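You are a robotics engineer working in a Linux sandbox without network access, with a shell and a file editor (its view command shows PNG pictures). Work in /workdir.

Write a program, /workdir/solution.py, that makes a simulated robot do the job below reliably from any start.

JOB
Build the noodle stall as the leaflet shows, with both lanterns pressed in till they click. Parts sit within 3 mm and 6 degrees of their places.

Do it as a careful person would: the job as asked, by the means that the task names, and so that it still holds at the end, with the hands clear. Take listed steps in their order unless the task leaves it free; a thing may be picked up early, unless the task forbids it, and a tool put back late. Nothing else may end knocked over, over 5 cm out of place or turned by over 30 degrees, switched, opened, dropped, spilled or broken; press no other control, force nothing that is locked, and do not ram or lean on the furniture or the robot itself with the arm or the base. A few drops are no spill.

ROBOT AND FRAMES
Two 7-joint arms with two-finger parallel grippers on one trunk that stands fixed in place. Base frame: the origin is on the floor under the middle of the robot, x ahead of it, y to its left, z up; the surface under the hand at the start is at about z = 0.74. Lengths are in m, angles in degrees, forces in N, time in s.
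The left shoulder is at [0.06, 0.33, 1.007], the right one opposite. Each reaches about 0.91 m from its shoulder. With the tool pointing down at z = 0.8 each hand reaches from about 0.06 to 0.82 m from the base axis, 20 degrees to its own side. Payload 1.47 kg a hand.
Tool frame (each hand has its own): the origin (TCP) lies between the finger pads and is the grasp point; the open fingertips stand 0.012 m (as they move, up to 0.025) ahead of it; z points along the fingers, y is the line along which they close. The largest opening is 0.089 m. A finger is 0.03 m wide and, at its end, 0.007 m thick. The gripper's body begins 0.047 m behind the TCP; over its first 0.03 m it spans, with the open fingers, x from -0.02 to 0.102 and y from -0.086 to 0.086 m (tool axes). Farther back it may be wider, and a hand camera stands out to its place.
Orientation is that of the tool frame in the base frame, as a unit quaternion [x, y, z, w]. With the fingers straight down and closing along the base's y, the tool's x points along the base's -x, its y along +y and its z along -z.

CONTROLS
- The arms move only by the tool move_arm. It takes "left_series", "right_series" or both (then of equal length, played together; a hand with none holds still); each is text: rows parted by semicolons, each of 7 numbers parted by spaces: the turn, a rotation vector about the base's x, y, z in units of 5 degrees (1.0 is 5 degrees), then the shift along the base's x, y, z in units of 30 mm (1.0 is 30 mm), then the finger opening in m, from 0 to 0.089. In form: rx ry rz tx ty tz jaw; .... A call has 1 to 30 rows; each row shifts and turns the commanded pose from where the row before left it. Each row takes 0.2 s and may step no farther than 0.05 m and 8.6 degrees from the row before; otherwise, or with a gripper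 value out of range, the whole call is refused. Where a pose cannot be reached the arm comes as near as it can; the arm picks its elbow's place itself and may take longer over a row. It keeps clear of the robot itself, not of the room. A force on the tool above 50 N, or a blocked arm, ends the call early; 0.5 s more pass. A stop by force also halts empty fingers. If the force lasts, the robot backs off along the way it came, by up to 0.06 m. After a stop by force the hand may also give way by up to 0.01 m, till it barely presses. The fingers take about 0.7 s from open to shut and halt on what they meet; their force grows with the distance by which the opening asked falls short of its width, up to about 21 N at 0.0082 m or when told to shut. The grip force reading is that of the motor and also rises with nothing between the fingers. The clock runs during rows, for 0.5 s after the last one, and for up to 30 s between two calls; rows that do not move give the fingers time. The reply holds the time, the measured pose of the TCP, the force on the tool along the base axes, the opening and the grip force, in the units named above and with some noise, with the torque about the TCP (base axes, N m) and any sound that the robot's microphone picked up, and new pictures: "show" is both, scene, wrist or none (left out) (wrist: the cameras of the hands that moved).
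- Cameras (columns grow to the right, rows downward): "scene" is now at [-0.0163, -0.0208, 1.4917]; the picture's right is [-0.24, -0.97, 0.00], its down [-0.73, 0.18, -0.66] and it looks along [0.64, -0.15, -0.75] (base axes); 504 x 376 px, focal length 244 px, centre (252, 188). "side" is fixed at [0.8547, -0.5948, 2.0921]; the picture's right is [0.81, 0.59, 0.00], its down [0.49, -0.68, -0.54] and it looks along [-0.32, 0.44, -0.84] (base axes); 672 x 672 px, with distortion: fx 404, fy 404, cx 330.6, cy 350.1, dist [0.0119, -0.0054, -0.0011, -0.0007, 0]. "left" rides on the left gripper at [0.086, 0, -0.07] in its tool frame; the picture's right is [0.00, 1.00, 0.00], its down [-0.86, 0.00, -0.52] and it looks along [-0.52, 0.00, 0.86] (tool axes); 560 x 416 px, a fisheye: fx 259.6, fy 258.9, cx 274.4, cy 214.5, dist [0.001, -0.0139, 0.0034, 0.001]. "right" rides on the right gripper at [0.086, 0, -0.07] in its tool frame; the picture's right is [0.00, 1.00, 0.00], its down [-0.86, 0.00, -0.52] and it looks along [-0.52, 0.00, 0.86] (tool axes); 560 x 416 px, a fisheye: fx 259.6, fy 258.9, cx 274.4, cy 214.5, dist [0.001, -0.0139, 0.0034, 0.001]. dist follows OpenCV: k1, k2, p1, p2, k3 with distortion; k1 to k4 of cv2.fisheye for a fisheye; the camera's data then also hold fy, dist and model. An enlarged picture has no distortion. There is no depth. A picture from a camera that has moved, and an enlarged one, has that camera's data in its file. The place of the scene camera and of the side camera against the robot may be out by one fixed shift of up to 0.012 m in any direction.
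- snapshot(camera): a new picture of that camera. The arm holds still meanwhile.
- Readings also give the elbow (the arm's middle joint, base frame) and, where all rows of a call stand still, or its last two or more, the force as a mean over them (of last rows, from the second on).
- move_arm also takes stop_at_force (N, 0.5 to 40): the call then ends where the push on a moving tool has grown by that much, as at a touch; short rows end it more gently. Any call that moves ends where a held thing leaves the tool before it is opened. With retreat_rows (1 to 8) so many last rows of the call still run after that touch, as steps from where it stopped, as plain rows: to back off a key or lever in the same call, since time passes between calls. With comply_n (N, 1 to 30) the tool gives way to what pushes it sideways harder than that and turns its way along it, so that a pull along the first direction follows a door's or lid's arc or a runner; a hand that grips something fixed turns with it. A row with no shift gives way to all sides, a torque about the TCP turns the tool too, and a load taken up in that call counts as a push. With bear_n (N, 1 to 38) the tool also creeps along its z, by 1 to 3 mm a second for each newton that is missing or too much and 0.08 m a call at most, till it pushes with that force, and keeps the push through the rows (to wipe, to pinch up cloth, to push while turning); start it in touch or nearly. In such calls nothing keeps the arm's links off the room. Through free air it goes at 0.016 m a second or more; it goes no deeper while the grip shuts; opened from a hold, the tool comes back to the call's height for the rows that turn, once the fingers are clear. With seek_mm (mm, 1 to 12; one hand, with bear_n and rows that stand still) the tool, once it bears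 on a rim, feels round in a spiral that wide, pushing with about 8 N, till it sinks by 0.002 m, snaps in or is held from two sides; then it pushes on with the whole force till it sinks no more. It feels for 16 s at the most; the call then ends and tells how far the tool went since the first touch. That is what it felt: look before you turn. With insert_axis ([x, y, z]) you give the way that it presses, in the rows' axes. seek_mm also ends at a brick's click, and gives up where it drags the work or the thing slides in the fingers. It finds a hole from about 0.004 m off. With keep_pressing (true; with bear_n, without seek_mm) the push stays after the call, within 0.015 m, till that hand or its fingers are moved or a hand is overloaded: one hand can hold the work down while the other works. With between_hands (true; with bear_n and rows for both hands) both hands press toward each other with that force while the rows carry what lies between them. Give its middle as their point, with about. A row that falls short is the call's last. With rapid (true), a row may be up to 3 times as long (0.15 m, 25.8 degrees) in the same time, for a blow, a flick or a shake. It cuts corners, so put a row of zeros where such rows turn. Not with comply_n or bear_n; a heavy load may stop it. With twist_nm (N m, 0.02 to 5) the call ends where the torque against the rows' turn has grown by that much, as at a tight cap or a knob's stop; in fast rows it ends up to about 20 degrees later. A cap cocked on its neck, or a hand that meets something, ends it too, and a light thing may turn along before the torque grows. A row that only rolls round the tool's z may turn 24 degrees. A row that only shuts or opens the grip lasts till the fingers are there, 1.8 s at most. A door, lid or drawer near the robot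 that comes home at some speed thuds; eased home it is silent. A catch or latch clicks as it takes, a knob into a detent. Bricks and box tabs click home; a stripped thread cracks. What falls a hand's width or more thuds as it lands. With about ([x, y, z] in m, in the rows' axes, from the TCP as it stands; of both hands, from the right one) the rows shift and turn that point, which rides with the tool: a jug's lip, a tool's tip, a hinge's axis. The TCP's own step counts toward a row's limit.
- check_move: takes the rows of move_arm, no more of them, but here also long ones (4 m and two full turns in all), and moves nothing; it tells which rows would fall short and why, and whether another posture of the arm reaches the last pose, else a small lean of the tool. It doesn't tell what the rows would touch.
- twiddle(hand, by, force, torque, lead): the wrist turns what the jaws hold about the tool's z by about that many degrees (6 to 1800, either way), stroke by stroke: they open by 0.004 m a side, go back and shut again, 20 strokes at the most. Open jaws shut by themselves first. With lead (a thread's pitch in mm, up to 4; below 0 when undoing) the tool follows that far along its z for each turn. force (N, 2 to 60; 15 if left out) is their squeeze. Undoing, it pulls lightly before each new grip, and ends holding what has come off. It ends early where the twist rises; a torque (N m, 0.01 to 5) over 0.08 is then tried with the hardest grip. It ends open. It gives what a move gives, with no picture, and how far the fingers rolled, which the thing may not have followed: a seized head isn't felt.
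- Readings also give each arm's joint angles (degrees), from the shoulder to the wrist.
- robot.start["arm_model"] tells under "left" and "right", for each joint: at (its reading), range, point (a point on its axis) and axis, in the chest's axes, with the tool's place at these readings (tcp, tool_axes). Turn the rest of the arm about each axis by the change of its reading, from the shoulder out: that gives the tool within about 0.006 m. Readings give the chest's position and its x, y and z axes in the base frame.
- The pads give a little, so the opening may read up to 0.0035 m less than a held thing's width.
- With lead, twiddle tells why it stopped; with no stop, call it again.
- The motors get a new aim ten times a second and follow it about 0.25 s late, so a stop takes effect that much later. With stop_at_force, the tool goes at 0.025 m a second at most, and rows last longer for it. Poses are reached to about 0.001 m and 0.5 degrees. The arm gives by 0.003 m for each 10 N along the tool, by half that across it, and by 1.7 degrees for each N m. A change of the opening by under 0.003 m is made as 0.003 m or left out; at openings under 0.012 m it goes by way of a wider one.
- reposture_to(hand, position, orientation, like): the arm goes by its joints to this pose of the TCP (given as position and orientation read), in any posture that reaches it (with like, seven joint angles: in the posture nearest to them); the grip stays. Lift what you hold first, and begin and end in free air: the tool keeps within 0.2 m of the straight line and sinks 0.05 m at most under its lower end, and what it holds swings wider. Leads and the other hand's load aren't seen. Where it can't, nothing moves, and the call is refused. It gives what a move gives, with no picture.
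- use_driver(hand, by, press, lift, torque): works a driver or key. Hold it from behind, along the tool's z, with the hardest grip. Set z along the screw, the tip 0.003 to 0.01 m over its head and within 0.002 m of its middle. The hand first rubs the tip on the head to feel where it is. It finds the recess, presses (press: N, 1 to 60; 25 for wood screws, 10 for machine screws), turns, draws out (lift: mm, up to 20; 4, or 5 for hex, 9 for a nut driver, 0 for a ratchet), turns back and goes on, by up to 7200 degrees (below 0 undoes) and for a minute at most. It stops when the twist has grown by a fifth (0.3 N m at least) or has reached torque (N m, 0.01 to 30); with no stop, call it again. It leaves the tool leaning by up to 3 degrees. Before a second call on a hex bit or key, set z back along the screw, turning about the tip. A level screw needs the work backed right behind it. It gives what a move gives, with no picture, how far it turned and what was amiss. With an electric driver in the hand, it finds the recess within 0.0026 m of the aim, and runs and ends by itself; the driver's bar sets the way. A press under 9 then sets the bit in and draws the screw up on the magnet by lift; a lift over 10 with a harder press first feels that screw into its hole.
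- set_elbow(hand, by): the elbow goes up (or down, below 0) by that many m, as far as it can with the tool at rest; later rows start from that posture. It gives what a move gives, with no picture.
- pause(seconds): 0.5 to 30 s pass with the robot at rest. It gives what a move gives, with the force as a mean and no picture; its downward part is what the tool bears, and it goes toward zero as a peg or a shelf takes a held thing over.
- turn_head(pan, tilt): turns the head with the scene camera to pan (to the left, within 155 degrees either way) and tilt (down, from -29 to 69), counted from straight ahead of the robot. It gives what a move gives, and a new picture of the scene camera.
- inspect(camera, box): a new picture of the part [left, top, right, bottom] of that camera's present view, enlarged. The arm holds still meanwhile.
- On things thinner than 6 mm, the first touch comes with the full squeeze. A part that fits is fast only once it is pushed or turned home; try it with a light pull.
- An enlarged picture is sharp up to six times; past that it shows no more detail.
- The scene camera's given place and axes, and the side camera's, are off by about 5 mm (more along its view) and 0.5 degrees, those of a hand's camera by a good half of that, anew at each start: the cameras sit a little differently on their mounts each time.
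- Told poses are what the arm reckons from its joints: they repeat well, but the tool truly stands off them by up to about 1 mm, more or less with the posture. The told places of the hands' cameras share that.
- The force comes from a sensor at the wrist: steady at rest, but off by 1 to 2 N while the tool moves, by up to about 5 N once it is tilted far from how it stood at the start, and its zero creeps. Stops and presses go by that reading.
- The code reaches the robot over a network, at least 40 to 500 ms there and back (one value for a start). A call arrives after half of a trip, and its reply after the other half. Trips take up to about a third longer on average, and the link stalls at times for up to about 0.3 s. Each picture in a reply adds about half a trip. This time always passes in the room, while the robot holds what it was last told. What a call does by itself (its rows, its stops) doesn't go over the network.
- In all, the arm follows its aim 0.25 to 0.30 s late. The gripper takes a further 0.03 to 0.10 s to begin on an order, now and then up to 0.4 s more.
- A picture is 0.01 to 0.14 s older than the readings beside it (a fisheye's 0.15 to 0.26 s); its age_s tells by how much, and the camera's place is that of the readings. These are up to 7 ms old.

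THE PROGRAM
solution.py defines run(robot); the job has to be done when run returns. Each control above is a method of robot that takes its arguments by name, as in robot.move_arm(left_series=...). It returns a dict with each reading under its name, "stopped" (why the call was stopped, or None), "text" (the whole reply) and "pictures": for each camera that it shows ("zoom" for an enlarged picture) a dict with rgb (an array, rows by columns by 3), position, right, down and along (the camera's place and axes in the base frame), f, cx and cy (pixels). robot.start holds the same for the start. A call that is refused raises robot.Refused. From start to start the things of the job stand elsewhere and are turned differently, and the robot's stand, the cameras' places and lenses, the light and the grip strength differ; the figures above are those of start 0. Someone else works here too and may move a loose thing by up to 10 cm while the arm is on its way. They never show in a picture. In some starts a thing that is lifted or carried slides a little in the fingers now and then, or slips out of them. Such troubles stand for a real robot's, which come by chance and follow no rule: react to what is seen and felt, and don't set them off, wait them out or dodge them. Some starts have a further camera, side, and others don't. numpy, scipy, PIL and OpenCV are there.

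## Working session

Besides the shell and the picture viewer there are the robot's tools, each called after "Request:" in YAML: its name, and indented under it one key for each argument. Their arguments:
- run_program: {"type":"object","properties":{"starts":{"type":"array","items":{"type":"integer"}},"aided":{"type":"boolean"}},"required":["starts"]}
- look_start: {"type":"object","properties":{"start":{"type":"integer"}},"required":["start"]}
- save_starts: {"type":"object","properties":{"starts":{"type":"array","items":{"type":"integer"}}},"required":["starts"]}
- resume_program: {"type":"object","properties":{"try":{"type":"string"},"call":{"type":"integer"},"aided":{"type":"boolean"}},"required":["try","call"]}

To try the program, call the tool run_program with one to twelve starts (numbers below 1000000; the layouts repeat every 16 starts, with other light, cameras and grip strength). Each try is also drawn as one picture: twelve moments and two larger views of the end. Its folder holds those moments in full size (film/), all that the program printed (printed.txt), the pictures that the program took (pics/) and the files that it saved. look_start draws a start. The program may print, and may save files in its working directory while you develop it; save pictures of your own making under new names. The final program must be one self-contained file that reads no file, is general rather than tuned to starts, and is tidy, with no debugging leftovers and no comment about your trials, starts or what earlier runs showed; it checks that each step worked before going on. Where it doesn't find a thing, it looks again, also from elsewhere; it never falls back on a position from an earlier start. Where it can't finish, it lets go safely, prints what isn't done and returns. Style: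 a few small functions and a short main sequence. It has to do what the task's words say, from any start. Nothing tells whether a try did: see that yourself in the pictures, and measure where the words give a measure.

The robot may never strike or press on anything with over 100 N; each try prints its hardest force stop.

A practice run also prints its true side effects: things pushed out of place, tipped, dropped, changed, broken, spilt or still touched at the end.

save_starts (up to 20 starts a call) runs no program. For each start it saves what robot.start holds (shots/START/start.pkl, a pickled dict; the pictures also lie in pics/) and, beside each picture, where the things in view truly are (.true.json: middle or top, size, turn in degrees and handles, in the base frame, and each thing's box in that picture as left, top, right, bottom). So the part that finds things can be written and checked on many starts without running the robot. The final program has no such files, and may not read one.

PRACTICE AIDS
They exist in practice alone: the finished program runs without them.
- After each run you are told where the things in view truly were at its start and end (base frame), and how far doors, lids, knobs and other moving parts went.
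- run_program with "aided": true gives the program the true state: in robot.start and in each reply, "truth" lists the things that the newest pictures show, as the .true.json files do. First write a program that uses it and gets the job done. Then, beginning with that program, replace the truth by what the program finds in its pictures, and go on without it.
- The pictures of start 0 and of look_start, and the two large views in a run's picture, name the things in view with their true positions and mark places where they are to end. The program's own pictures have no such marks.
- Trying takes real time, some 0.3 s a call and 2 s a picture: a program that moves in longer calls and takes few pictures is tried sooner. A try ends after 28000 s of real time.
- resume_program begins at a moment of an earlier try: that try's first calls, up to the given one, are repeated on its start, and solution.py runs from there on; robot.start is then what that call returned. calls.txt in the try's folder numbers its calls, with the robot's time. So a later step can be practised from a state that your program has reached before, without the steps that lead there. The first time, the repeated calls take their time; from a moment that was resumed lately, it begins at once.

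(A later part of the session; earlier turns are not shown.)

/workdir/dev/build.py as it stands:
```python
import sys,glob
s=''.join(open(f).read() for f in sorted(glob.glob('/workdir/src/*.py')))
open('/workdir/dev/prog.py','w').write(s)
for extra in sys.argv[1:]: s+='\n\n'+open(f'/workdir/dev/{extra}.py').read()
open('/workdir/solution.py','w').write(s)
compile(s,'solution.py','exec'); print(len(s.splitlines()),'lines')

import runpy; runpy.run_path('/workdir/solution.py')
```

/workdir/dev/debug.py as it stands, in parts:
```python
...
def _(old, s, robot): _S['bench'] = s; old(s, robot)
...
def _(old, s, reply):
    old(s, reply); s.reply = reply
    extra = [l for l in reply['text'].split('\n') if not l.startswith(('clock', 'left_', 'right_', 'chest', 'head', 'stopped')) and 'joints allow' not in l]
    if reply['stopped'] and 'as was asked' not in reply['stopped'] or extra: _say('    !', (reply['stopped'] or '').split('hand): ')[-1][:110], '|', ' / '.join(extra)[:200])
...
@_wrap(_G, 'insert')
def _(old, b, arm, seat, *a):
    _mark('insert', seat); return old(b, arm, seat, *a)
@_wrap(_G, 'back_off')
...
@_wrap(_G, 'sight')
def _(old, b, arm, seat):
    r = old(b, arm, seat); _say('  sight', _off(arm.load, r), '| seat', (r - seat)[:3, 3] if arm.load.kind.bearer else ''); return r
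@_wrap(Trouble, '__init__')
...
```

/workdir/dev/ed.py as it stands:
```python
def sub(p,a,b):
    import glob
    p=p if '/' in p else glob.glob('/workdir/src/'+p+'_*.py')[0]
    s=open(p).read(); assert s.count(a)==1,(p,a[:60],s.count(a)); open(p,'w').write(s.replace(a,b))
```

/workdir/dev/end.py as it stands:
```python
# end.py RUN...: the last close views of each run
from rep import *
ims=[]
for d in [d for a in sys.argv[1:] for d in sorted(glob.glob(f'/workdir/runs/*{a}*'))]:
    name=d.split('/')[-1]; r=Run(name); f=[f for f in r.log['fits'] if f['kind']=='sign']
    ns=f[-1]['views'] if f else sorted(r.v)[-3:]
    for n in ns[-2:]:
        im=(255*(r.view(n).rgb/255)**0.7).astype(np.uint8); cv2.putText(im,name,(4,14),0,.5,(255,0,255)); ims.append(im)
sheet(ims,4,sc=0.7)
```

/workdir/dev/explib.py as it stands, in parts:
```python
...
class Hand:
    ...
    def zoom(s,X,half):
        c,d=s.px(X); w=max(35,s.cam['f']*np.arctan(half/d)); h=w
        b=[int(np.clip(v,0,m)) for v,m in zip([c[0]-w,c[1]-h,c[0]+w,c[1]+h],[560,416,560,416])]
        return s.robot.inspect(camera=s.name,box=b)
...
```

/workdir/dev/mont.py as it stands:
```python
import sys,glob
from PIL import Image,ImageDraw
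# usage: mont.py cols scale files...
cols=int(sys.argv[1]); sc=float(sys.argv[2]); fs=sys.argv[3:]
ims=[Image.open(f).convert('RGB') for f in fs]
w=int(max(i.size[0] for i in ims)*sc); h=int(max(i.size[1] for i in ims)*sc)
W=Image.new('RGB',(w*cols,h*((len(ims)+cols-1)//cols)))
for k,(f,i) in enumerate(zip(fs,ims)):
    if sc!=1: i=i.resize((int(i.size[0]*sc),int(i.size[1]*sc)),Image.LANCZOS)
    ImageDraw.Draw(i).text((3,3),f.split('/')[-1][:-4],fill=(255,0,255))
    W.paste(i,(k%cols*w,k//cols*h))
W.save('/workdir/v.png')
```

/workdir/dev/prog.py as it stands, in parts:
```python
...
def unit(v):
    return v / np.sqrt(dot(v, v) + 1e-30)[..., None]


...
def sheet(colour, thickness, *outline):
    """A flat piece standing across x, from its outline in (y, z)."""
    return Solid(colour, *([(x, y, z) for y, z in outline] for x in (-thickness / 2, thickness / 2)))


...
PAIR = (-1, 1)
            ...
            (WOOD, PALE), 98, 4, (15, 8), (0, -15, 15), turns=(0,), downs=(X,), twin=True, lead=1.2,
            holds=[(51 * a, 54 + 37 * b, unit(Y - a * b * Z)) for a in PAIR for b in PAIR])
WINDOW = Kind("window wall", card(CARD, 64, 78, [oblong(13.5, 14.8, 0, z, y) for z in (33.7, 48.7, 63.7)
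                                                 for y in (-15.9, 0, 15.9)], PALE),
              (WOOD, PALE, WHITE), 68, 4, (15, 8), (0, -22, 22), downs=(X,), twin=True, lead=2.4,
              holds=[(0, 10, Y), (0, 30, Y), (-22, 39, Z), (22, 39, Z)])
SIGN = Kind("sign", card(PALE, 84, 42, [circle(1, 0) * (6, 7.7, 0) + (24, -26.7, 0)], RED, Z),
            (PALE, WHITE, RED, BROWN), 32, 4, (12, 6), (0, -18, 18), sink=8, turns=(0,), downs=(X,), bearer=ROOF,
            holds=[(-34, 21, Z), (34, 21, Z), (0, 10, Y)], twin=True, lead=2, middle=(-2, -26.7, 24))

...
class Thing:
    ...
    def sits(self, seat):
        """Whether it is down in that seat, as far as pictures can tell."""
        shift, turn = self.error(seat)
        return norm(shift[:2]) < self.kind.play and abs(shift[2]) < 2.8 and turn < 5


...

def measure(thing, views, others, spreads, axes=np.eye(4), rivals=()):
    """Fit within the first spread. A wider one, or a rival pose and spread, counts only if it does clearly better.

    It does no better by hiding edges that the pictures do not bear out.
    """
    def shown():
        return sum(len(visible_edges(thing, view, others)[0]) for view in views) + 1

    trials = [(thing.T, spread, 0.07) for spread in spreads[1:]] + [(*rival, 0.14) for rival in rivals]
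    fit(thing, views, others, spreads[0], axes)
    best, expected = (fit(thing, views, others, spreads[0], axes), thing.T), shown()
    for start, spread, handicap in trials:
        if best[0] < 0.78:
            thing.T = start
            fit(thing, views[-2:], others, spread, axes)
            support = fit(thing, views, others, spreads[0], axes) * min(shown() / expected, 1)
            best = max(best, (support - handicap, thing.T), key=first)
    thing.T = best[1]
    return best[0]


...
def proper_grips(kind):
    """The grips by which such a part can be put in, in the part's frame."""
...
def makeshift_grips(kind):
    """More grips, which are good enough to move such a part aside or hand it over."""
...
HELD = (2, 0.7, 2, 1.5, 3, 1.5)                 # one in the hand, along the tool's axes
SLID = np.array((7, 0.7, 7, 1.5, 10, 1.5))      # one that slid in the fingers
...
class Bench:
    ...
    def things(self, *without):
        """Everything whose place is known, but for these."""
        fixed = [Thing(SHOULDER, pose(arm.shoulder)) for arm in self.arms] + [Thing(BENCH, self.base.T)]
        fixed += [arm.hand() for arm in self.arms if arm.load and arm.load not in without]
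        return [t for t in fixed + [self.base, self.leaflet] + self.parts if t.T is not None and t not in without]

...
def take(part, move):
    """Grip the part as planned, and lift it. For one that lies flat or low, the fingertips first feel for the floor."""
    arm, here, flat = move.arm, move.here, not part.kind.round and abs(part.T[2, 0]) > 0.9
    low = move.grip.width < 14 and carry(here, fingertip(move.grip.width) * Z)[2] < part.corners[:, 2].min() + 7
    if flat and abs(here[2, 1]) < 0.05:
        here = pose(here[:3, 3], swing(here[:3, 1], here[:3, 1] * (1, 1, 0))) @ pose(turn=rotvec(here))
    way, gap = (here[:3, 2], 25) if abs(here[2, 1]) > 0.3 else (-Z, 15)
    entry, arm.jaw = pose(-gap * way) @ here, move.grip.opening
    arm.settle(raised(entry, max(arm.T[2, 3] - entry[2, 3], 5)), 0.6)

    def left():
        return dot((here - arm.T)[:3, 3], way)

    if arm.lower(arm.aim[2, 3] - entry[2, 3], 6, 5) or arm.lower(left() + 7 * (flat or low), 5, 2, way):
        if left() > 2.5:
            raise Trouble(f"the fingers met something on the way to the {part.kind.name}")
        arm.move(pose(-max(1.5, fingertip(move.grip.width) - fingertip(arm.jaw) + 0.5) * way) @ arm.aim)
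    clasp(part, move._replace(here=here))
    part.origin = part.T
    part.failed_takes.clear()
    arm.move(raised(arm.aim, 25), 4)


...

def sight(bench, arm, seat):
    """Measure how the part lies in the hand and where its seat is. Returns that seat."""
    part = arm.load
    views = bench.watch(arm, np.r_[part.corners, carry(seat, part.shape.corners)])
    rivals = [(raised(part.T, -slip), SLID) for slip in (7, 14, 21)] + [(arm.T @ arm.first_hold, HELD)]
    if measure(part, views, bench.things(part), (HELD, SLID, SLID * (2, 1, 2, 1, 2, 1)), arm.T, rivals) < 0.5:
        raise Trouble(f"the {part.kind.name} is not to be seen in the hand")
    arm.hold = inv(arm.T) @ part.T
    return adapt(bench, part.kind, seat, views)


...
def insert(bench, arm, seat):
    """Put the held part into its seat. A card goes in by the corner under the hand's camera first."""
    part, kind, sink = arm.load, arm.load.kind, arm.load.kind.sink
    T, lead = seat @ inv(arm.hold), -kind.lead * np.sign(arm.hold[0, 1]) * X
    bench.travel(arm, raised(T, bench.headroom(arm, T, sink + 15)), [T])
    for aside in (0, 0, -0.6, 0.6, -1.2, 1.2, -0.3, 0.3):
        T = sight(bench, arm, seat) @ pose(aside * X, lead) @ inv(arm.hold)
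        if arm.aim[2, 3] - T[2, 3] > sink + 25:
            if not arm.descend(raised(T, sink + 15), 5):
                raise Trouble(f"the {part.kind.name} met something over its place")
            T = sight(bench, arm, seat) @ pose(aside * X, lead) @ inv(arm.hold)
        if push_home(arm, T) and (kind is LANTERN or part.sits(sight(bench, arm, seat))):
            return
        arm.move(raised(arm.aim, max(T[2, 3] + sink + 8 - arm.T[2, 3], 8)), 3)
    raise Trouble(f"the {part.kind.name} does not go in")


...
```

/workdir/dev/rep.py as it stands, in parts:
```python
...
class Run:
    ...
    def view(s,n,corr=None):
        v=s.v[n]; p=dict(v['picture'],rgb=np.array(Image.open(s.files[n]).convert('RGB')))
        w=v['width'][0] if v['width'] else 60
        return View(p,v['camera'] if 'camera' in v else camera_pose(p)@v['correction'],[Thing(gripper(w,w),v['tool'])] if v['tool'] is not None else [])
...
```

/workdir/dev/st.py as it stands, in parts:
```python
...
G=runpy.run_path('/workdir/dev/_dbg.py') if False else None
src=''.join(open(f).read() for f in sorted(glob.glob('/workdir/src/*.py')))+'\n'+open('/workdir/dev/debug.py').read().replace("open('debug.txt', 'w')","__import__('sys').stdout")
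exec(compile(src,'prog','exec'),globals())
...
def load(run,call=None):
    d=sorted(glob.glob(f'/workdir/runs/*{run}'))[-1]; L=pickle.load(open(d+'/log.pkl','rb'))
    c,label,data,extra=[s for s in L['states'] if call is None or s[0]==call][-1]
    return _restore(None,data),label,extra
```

```bash
cd /workdir/dev; python3 - <<'EOF'
from ed import sub
sub('c','''def measure(thing, views, others, spreads, axes=np.eye(4), rivals=()):
    """Fit within the first spread. A wider one, or a rival pose and spread, counts only if it does clearly better.

    It does no better by hiding edges that the pictures do not bear out.
    """
''','''def measure(thing, views, others, spreads, axes=np.eye(4), rivals=(), enough=0.78):
    """Fit within the first spread. If that is not enough, try the wider ones and the rival poses and spreads.

    These count only if they do clearly better, and not by hiding the edges that the pictures do not bear out.
    """
''')
sub('c','if best[0] < 0.78:','if best[0] < enough:')
sub('g','''def sight(bench, arm, seat):
    """Measure how the part lies in the hand and where its seat is. Returns that seat."""
''','''def sight(bench, arm, seat, enough=0.78):
    """Measure how the part lies in the hand and where its seat is. Returns that seat."""
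''')
sub('g','''    if measure(part, views, bench.things(part), (HELD, SLID, SLID * (2, 1, 2, 1, 2, 1)), arm.T, rivals) < 0.5:
''','''    if measure(part, views, bench.things(part), (HELD, SLID, SLID * (2, 1, 2, 1, 2, 1)), arm.T, rivals, enough) < 0.5:
''')
sub('g','part.sits(sight(bench, arm, seat))','part.sits(sight(bench, arm, seat, 0.6))')
sub('g','left() + 7 * (flat or low)','left() + 10 * (flat or low)')
sub('b','''            holds=[(51 * a, 54 + 37 * b, unit(Y - a * b * Z)) for a in PAIR for b in PAIR])''','''            holds=[(-58, 54, X), (58, 54, X), (0, 10, X)])''')
sub('b','''downs=(X,), twin=True, lead=2.4,
''','''downs=(X,), twin=True, lead=2.4, squeeze=12,
''')
sub('b','''twin=True, lead=2, middle=''','''twin=True, lead=2, squeeze=12, middle=''')
sub('/workdir/dev/debug.py','''def _(old, b, arm, seat):
    r = old(b, arm, seat); _say''','''def _(old, b, arm, seat, *a):
    r = old(b, arm, seat, *a); _say''')
EOF
python3 build.py debug; awk 'length>120' prog.py; grep -n "arm.jaw\b" prog.py | head -30; python3 - <<'EOF'
import sys; sys.path.insert(0,'/workdir/dev')
import prog as P, time
t=time.time(); g=P.makeshift_grips(P.MENU); print(len(g), len(P.proper_grips(P.MENU)), time.time()-t)
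EOF
python3 end.py 047_start80 047_start81 047_start82 047_start83 047_start84 047_start85 047_start87 047_start88 047_start89 047_start90 047_start91
```

```text
1994 lines
1334:        arm.jaw = arm.jaw if arm.load else WIDEST_JAW
1347:        arm.jaw = LOOKING_JAW
1544:        arm.jaw = LOOKING_JAW
1566:    entry, arm.jaw = pose(-gap * way) @ here, move.grip.opening
1575:        arm.move(pose(-max(1.5, fingertip(move.grip.width) - fingertip(arm.jaw) + 0.5) * way) @ arm.aim)
1588:    if not max(arm.jaw + 2, width - 3.5 if move.final else 0) < arm.width < width + 2:
1678:    if arm.jaw:
1742:        if not arm.load and arm.width > arm.jaw + 1.5:
572 108 1.5465545654296875
```

View /workdir/v.png

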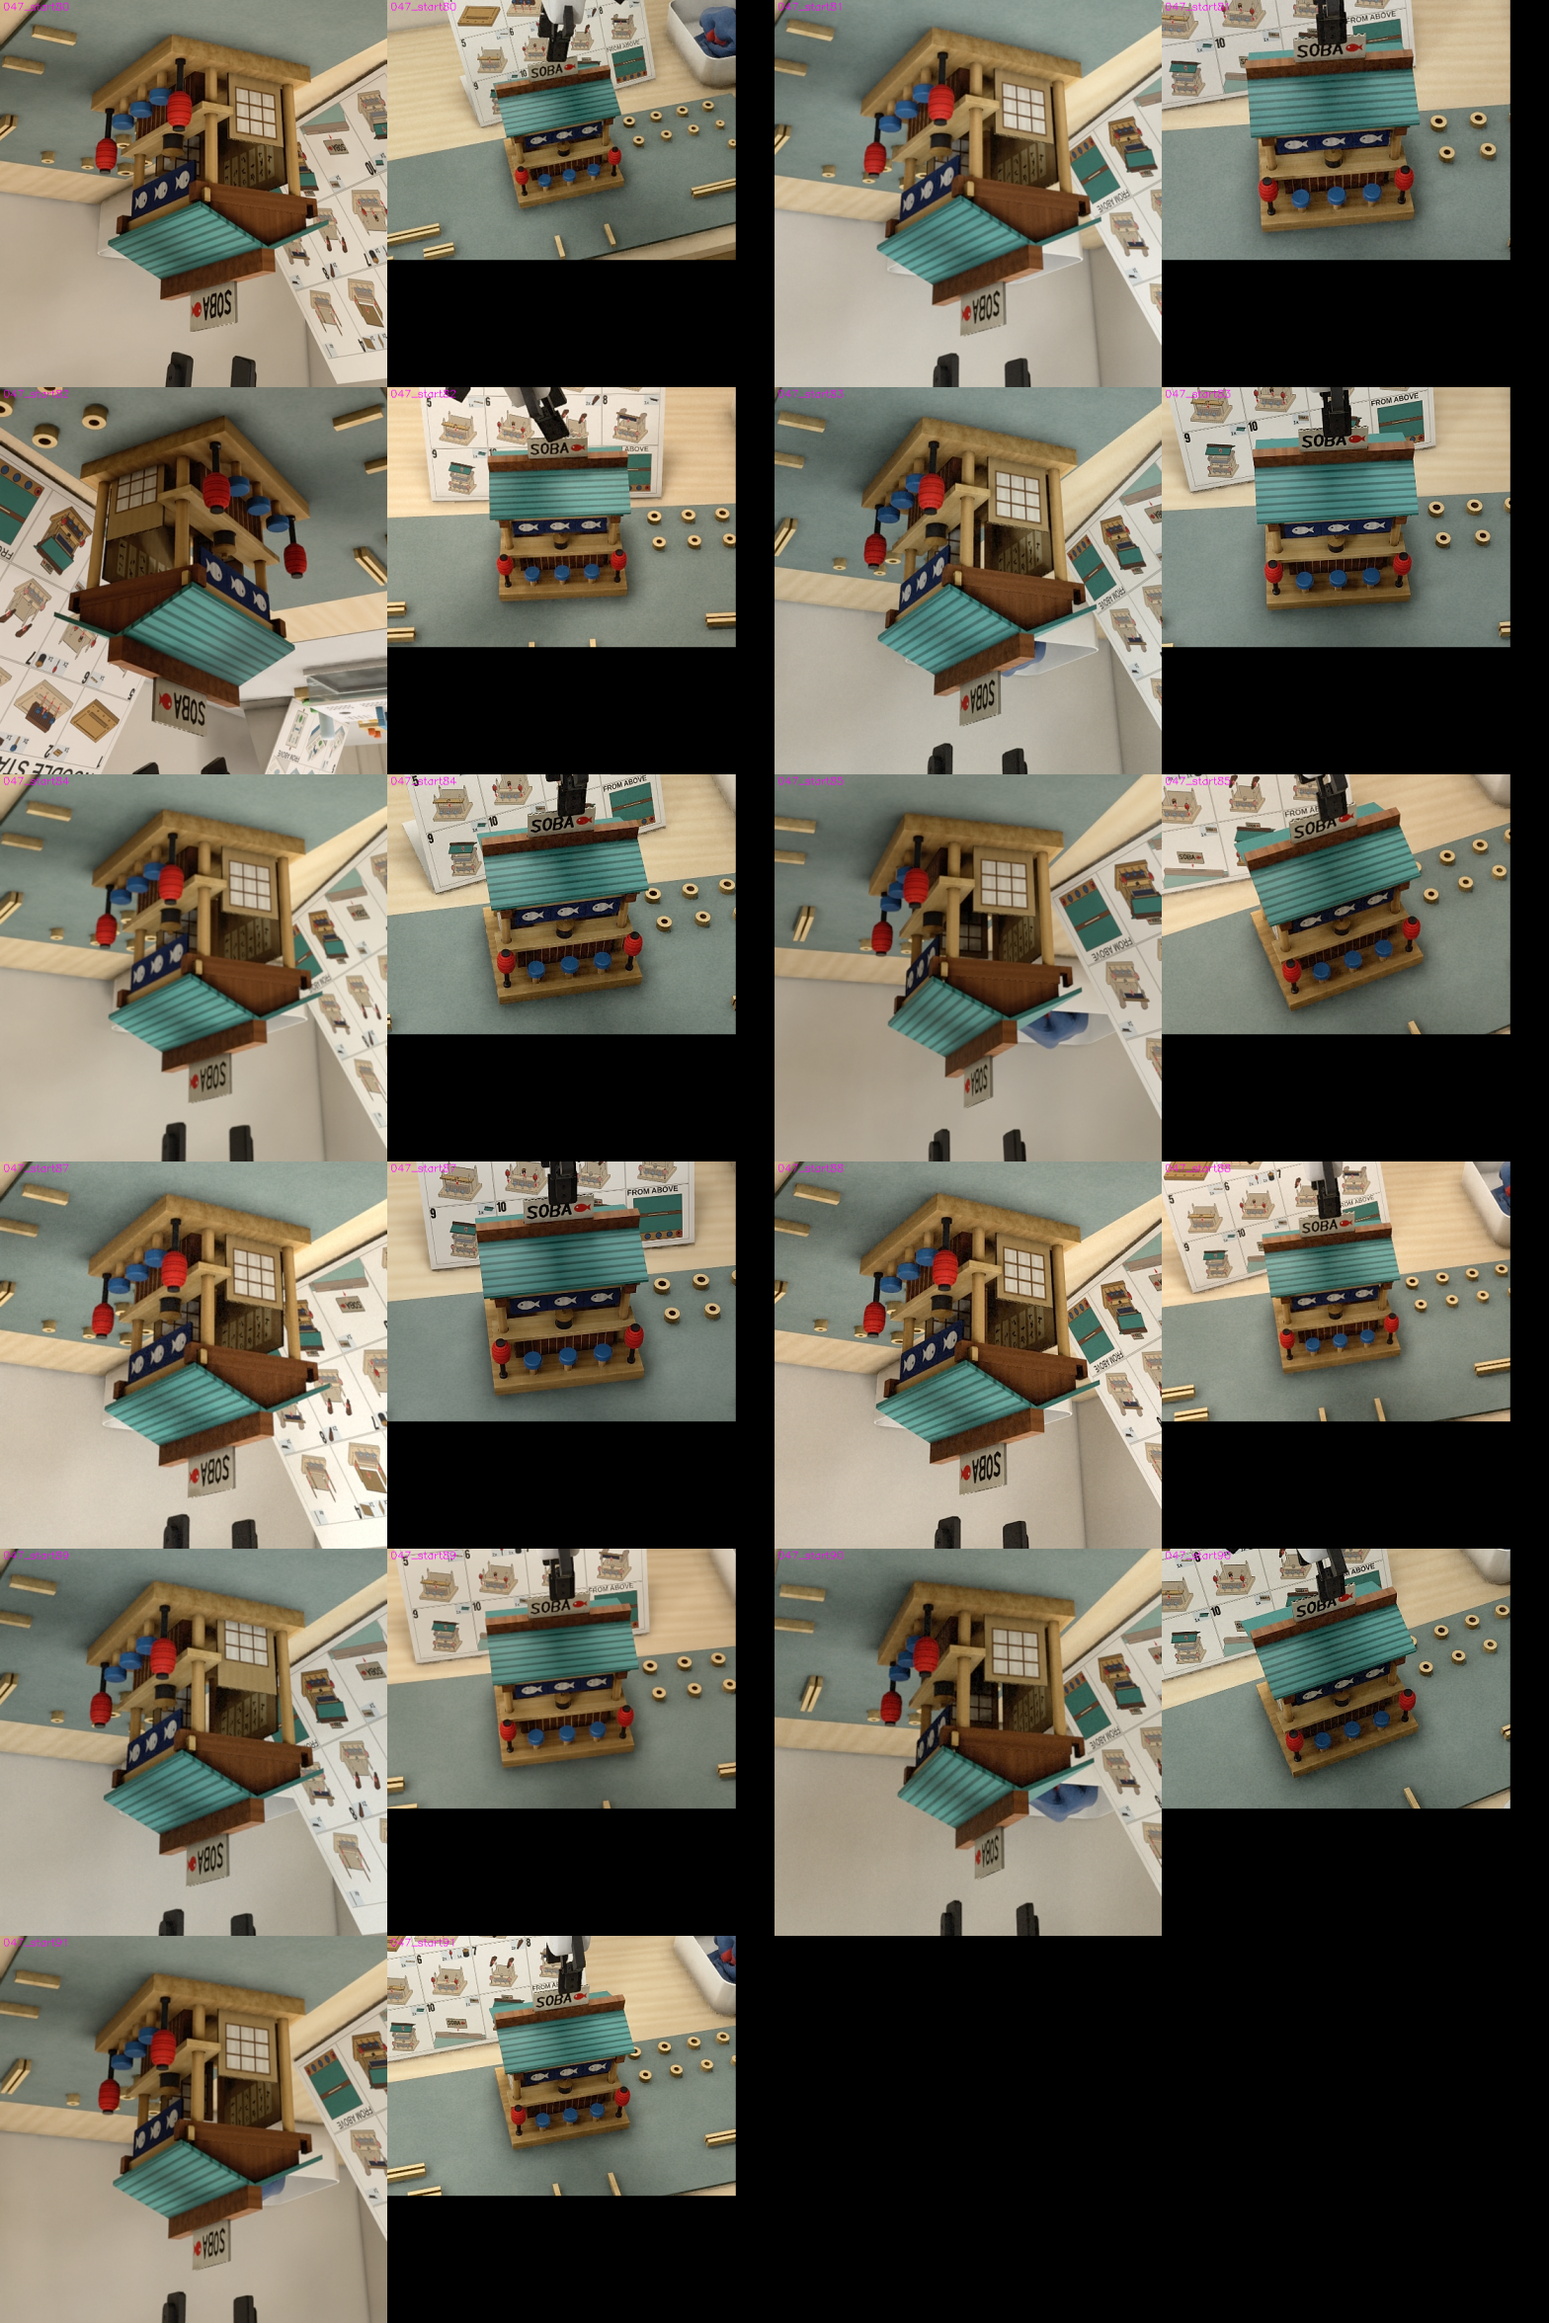

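```bash
cd /workdir; ls shots/0 shots/0/pics; python3 -c "
import json,glob
d=json.load(open(glob.glob('shots/0/**/*scene*.true.json',recursive=True)[0]))
d=d if isinstance(d,list) else d.get('things',d)
for t in d:
    if 'window' in str(t) or 'menu' in str(t): print(t)
"; ls runs/047_start89 runs/047_start89/film; grep -n "window" runs/047_start89/debug.txt | grep -v "fit#" | cut -c1-170; grep -n -i "window" runs/047_start89/printed.txt | head; ls dev/cache | head -30; ls pics | head -30
```

```text
shots/0:
pics
start.pkl

shots/0/pics:
000_left.json
000_left.png
000_left.true.json
000_right.json
000_right.png
000_right.true.json
000_scene.json
000_scene.png
000_scene.true.json
000_side.json
000_side.png
000_side.true.json
{'name': 'menu wall', 'centre': [0.56, 0.143, 0.803], 'size': [0.136, 0.004, 0.108], 'yaw': -90.0, 'tilt': 0, 'foot_top_z': [0.749, 0.857], 'box': [146, 196, 192, 219]}
{'name': 'window wall', 'centre': [0.512, 0.193, 0.788], 'size': [0.064, 0.004, 0.078], 'yaw': -90.0, 'tilt': 0, 'foot_top_z': [0.749, 0.827], 'box': [144, 217, 169, 234]}
{'name': 'window wall', 'centre': [0.512, 0.093, 0.788], 'size': [0.064, 0.004, 0.078], 'yaw': -90.0, 'tilt': 0, 'foot_top_z': [0.749, 0.827], 'box': [175, 211, 198, 228]}
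runs/047_start89:
calls.txt
debug.txt
film
film.png
log.pkl
pics
printed.txt
solution.py

runs/047_start89/film:
00_0s.png
01_35s.png
02_88s.png
03_140s.png
04_221s.png
05_354s.png
06_489s.png
07_763s.png
08_895s.png
09_1054s.png
10_1298s.png
11_1513s.png
132:[427|252] STEP window wall [  5. -80. -12.] tilt 0.0 yaw 90.0
147:[482|294]   DONE window wall foot [-1.25  0.36  0.57] rot [1.26 1.58 0.68]
148:[482|294] STEP window wall [  5.  80. -12.] tilt 0.0 yaw 90.0
152:[497|300]   find#10 window wall 108 False
153:[506|303]   find#11 window wall 109 [-162.7  348.8  -17.7] tilt 1.2 yaw 0.4
158:[528|316]   TROUBLE the window wall slipped out of the fingers
159:[534|320]   find#12 window wall 111 False
160:[540|323]   find#13 window wall 112 [-99.2 244.4 -15.6] tilt 74.5 yaw -37.3
161:[540|323]   plan window wall [-99.2 244.4 -15.6] tilt 74.5 yaw -37.3 cost 26.7 final False 30s
165:[560|330]   find#14 window wall 114 False
166:[566|333]   find#15 window wall 115 False
167:[577|336]   find#16 window wall 116 [-99.2 244.  -15.8] tilt 75.7 yaw -36.1
168:[577|336]   plan window wall [-99.2 244.  -15.8] tilt 75.7 yaw -36.1 cost 26.6 final False 43s
203:[684|396]   DONE window wall foot [-1.31  0.37 -0.03] rot [ 0.35  0.74 -0.15]
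1:Trying again: the window wall slipped out of the fingers.
0.pkl
12.pkl
3.pkl
5.pkl
7.pkl
```

```bash
cd /workdir/dev; sed -n '160,203p' ../runs/047_start89/debug.txt | cut -c1-150; python3 - <<'EOF'
from rep import *
r=Run('047_start89')
F=[(i,f['views']) for i,f in enumerate(r.log['fits']) if f['kind']=='window wall' and f['views'][0]>=111]
seen=[]; [seen.append(n) for _,v in F for n in v if n not in seen]; print(seen)
ims=[]
for n in seen[:12]:
    im=(255*(r.view(n).rgb/255)**0.7).astype(np.uint8); cv2.putText(im,str(n),(4,14),0,.5,(255,0,255)); ims.append(im)
sheet(ims,4,sc=0.8)
EOF
```

```text
[540|323]   find#13 window wall 112 [-99.2 244.4 -15.6] tilt 74.5 yaw -37.3
[540|323]   plan window wall [-99.2 244.4 -15.6] tilt 74.5 yaw -37.3 cost 26.7 final False 30s
[554|327]   fit#160 window wall [113] 0.69 moved [ 0.6 -0.5 -2.6] [ 1.1  0.5 -0.1]
[554|327]   fit#162 window wall [113] 0.69 moved [ 0.6 -0.5 -2.6] [ 1.1  0.5 -0.1]
[554|327]   fit#164 window wall [113] 0.65 moved [ 0.7 -0.2 -1.4] [ 1.3  0.8 -0.1]
[560|330]   find#14 window wall 114 False
[566|333]   find#15 window wall 115 False
[577|336]   find#16 window wall 116 [-99.2 244.  -15.8] tilt 75.7 yaw -36.1
[577|336]   plan window wall [-99.2 244.  -15.8] tilt 75.7 yaw -36.1 cost 26.6 final False 43s
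[594|340]   fit#166 window wall [117] 0.71 moved [ 0.   0.4 -1.3] [ 0.2 -0.2  0. ]
[594|340]   fit#168 window wall [117] 0.67 moved [ 0.1  0.3 -1.5] [0.4 0.  0. ]
[594|340]   fit#170 window wall [117] 0.64 moved [ 0.2  0.3 -1.2] [0.4 0.1 0. ]
[605|345]     shut right 63.8 [-91.  238.4   1. ] tilt 0.8 yaw 146.1 roll -82 f [0.3 0.2 0. ]
[618|349]       joints right [  7. -22.  20. 134.  40.  54.  92.]
[627|355]   fit#176 window wall [119] 0.81 moved [-6.6 -4.1 -1.9] [ 0.   1.2 -2.2]
[630|356]       off by [-1.19 -0.86 -1.07] [30.8, -25.7, -0.7, 137.1, 49.0, 48.8, 1.1]
[635|359]     shut left 4.2 [-182.7  108.7  294.5] tilt 45.1 yaw 0.7 roll 0 f [0.8 0.4 3.1]
[645|363]       off by [0.89 1.88 3.22] [-24.3, -35.5, -21.1, 135.9, 7.7, 80.5, 81.7]
[650|365]       joints left [33. 34.  2. 72. -1. 74. 35.]
[650|369]   fit#181 window wall [120, 121, 122, 123] 0.62 moved [-2.5 -0.7  2.9] [-0.4  3.3  0.5]
[650|369]   fit#182 window wall [120, 121, 122, 123] 0.61 moved [-1.7 -0.   0.6] [-0.   1.3  0. ]
[650|369]   fit#183 window wall [122, 123] 0.89 moved [7.1 0.1 4. ] [-0.4 -2.4  1. ]
[650|369]   fit#184 window wall [120, 121, 122, 123] 0.75 moved [-0.7 -0.8  0.1] [ 0.6 -0.3 -0.8]
[650|369]   fit#185 window wall [122, 123] 0.90 moved [7.1 0.1 4. ] [-0.4 -2.4  1. ]
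[650|369]   fit#186 window wall [120, 121, 122, 123] 0.72 moved [-0.6 -0.8  0.1] [ 0.5 -0.3 -0.6]
[650|369]   fit#187 window wall [122, 123] 0.89 moved [ 7.1  0.2 11. ] [-0.5 -2.4  1. ]
[650|369]   fit#188 window wall [120, 121, 122, 123] 0.75 moved [-0.7 -0.8  0.1] [ 0.6 -0.3 -0.8]
[650|369]   fit#189 window wall [122, 123] 0.67 moved [7.7 0.3 2.7] [-0.6 -2.2  1. ]
[650|369]   fit#190 window wall [120, 121, 122, 123] 0.65 moved [-0.5 -0.5  0.2] [-0.2  0.1 -0.7]
[650|369]   fit#191 window wall [122, 123] 0.56 moved [ 6.5 -0.6 -3.2] [-0.2 -2.9 -1.7]
[650|369]   fit#192 window wall [120, 121, 122, 123] 0.61 moved [ 0.3  0.1 -0. ] [0.4 0.1 0.4]
[650|369]   sight foot [ 10.03  -1.19 125.27] rot [ 0.4  -2.44  0.42] | seat 
[659|371]     lower 97.9 F6: went 97.9 hit False f [0.6 0.6 0.2] [ 5.6 80.2 15. ] tilt 2.5 yaw 90.0
[659|375]   fit#202 window wall [126, 127] 0.90 moved [0.2 0.  7.1] [-0.1  0.5  0.5]
[659|375]   fit#204 window wall [126, 127] 0.83 moved [-0.6  0.1 -1.1] [-0.2  0.5  0.3]
[659|375]   fit#206 window wall [126, 127] 0.83 moved [-0.6  0.1  5.9] [-0.2  0.5  0.3]
[659|375]   sight foot [ 0.64  0.19 27.04] rot [0.19 2.75 0.04] | seat 
[664|377]     lower 10.0 F6: went 9.9 hit False f [0.6 0.6 0.2] [ 5.2 79.9  5.3] tilt 2.8 yaw 90.0
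[671|380]     lower 21.3 F6: went 15.5 hit True f [0.5 1.1 0.8] [  4.9  79.7 -10.2] tilt 2.2 yaw 90.0
[676|384]       relax from f [-1.6  1.7  7.4] went [-0.2  0.4  0.1] [-0.    0.34 -0.12]
[676|384]     press (7,) went [-0.5  0.4 -0.3] f [1.1 0.1 1. ] [  4.5  80.  -10.5] tilt 2.1 yaw 90.0
[676|388]   sight foot [-0.61 -0.46  1.18] rot [-0.52  1.73  0.08] | seat 
[684|396]   fit#216 window wall [132, 133, 134, 135] 0.76 moved [-1.9 -0.2 -1.2] [ 0.9 -1.  -0.2]
[684|396]   DONE window wall foot [-1.31  0.37 -0.03] rot [ 0.35  0.74 -0.15]
[113, 117, 118, 119, 120, 121, 122, 123, 124, 125, 126, 127, 128, 129, 130, 131, 132, 133, 134, 135]
```

View /workdir/v.png

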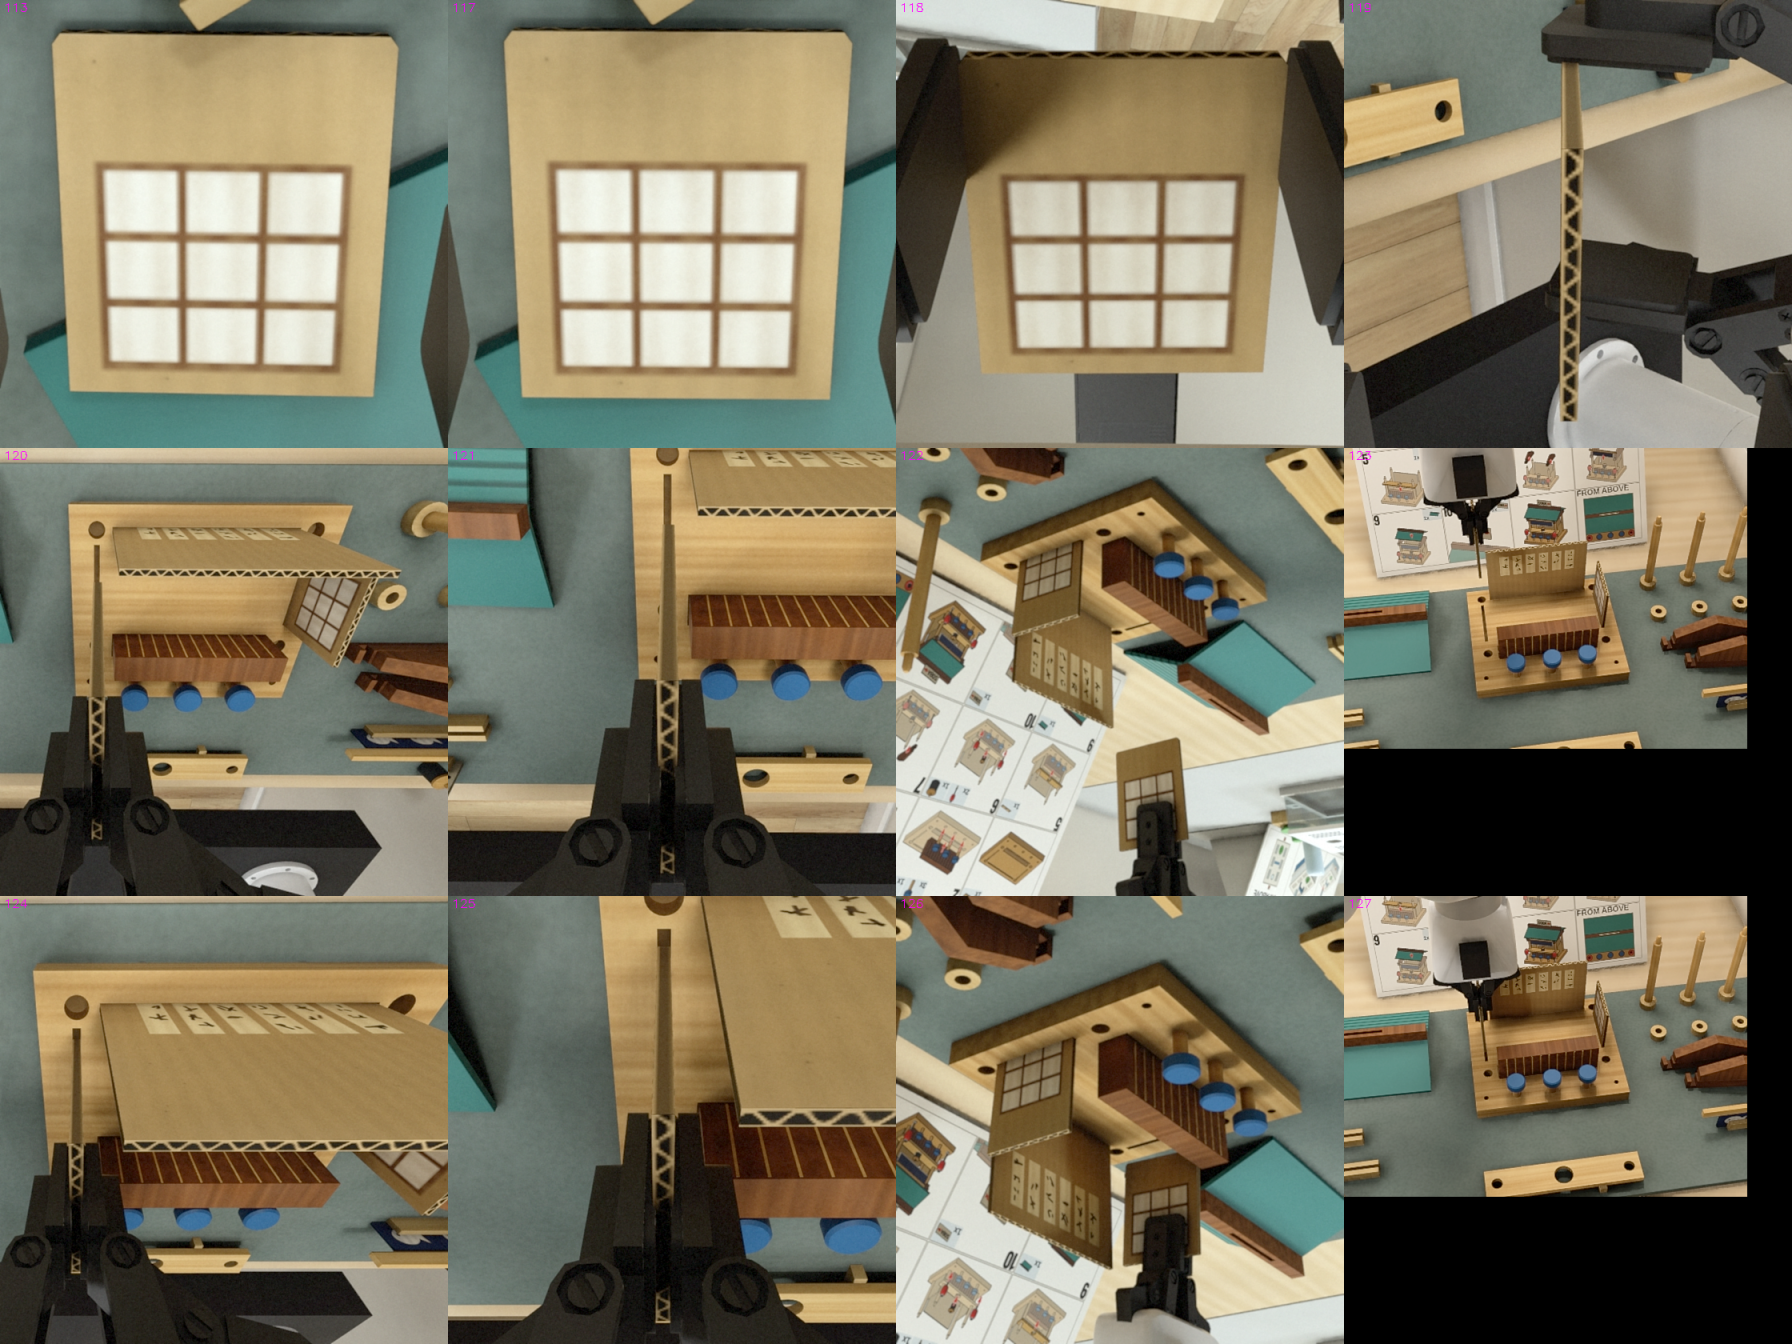

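```bash
cd /workdir; ls -t runs | tail -12; python3 - <<'EOF'
import glob
from PIL import Image
for d in sorted(glob.glob('/workdir/runs/00[1-4]*')):
    print(d, len(glob.glob(d+'/pics/*zoom.png')))
EOF
```

```text
010_start2
009_start0
009_start5
009_start12
009_start2
008_start5
007_start5
006_start15
005_start5
004_start5
003_start15
002_start15
/workdir/runs/002_start15 8
/workdir/runs/003_start15 13
/workdir/runs/004_start5 48
```

```bash
cd /workdir; python3 dev/mont.py 5 0.6 runs/002_start15/pics/*zoom.png runs/003_start15/pics/*zoom.png
```

```text
(no output)
```

View /workdir/v.png

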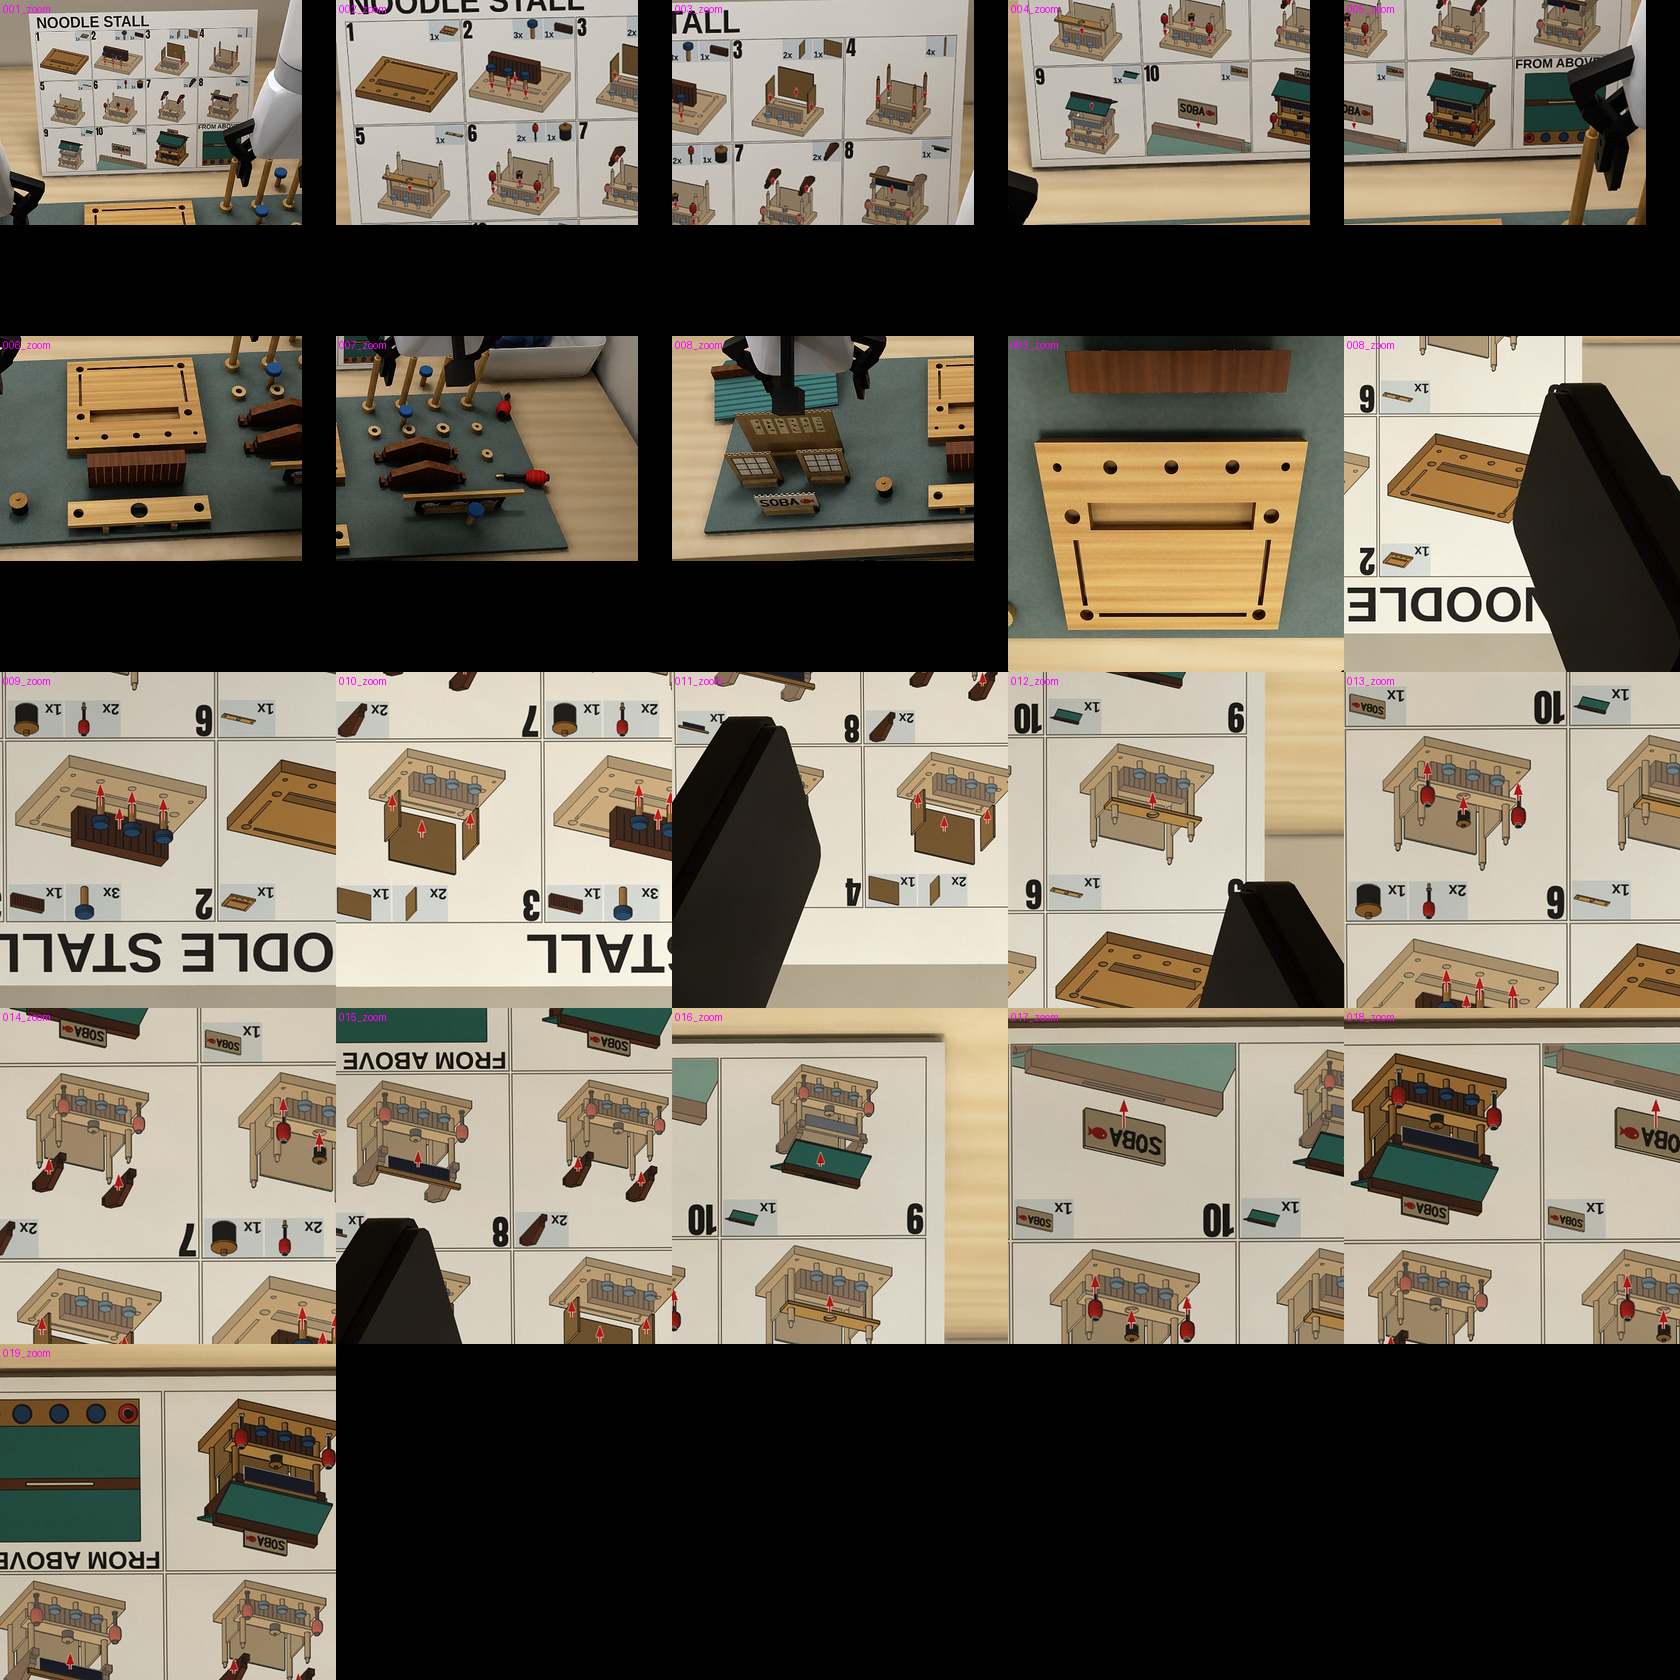

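```bash
cd /workdir; grep -h "REFUSED" runs/04*/debug.txt | sed 's/^\[[0-9|]*\]//' | cut -c1-130 | sort | uniq -c | sort -rn | head; grep -h "TROUBLE" runs/04[1257]*/debug.txt | sed 's/^\[[0-9|]*\]//' | sort | uniq -c | sort -rn
```

```text
      6    TROUBLE the post slipped out of the fingers
      4    TROUBLE the right arm did not get through
      4    TROUBLE the post does not go in
      2    TROUBLE there is no free way for the right arm
      2    TROUBLE the window wall slipped out of the fingers
      2    TROUBLE the stool slipped out of the fingers
      2    TROUBLE the left arm did not get through
      2    TROUBLE the fingers missed the lantern
      2    TROUBLE the curtain slipped out of the fingers
      2    TROUBLE the counter plank slipped out of the fingers
      1    TROUBLE there is no free way for the left arm
      1    TROUBLE the stool is not to be seen in the hand
      1    TROUBLE the sign slipped out of the fingers
      1    TROUBLE the roof slipped out of the fingers
      1    TROUBLE the menu wall slipped out of the fingers
      1    TROUBLE the lantern slipped out of the fingers
      1    TROUBLE the fingers missed the pot
      1    TROUBLE the fingers met something on the way to the lantern
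```

```bash
cd /workdir/dev; python3 - <<'EOF'
from ed import sub
sub('g','except (Trouble, DeadEnd) as reason:','except (Trouble, DeadEnd, robot.Refused) as reason:')
EOF
rm -rf src_ctx13; cp -r ../src src_ctx13; python3 build.py debug; awk 'length>120' prog.py; python3 -m pyflakes prog.py 2>&1 | head
```

```text
1994 lines
python3.13: No module named pyflakes
```

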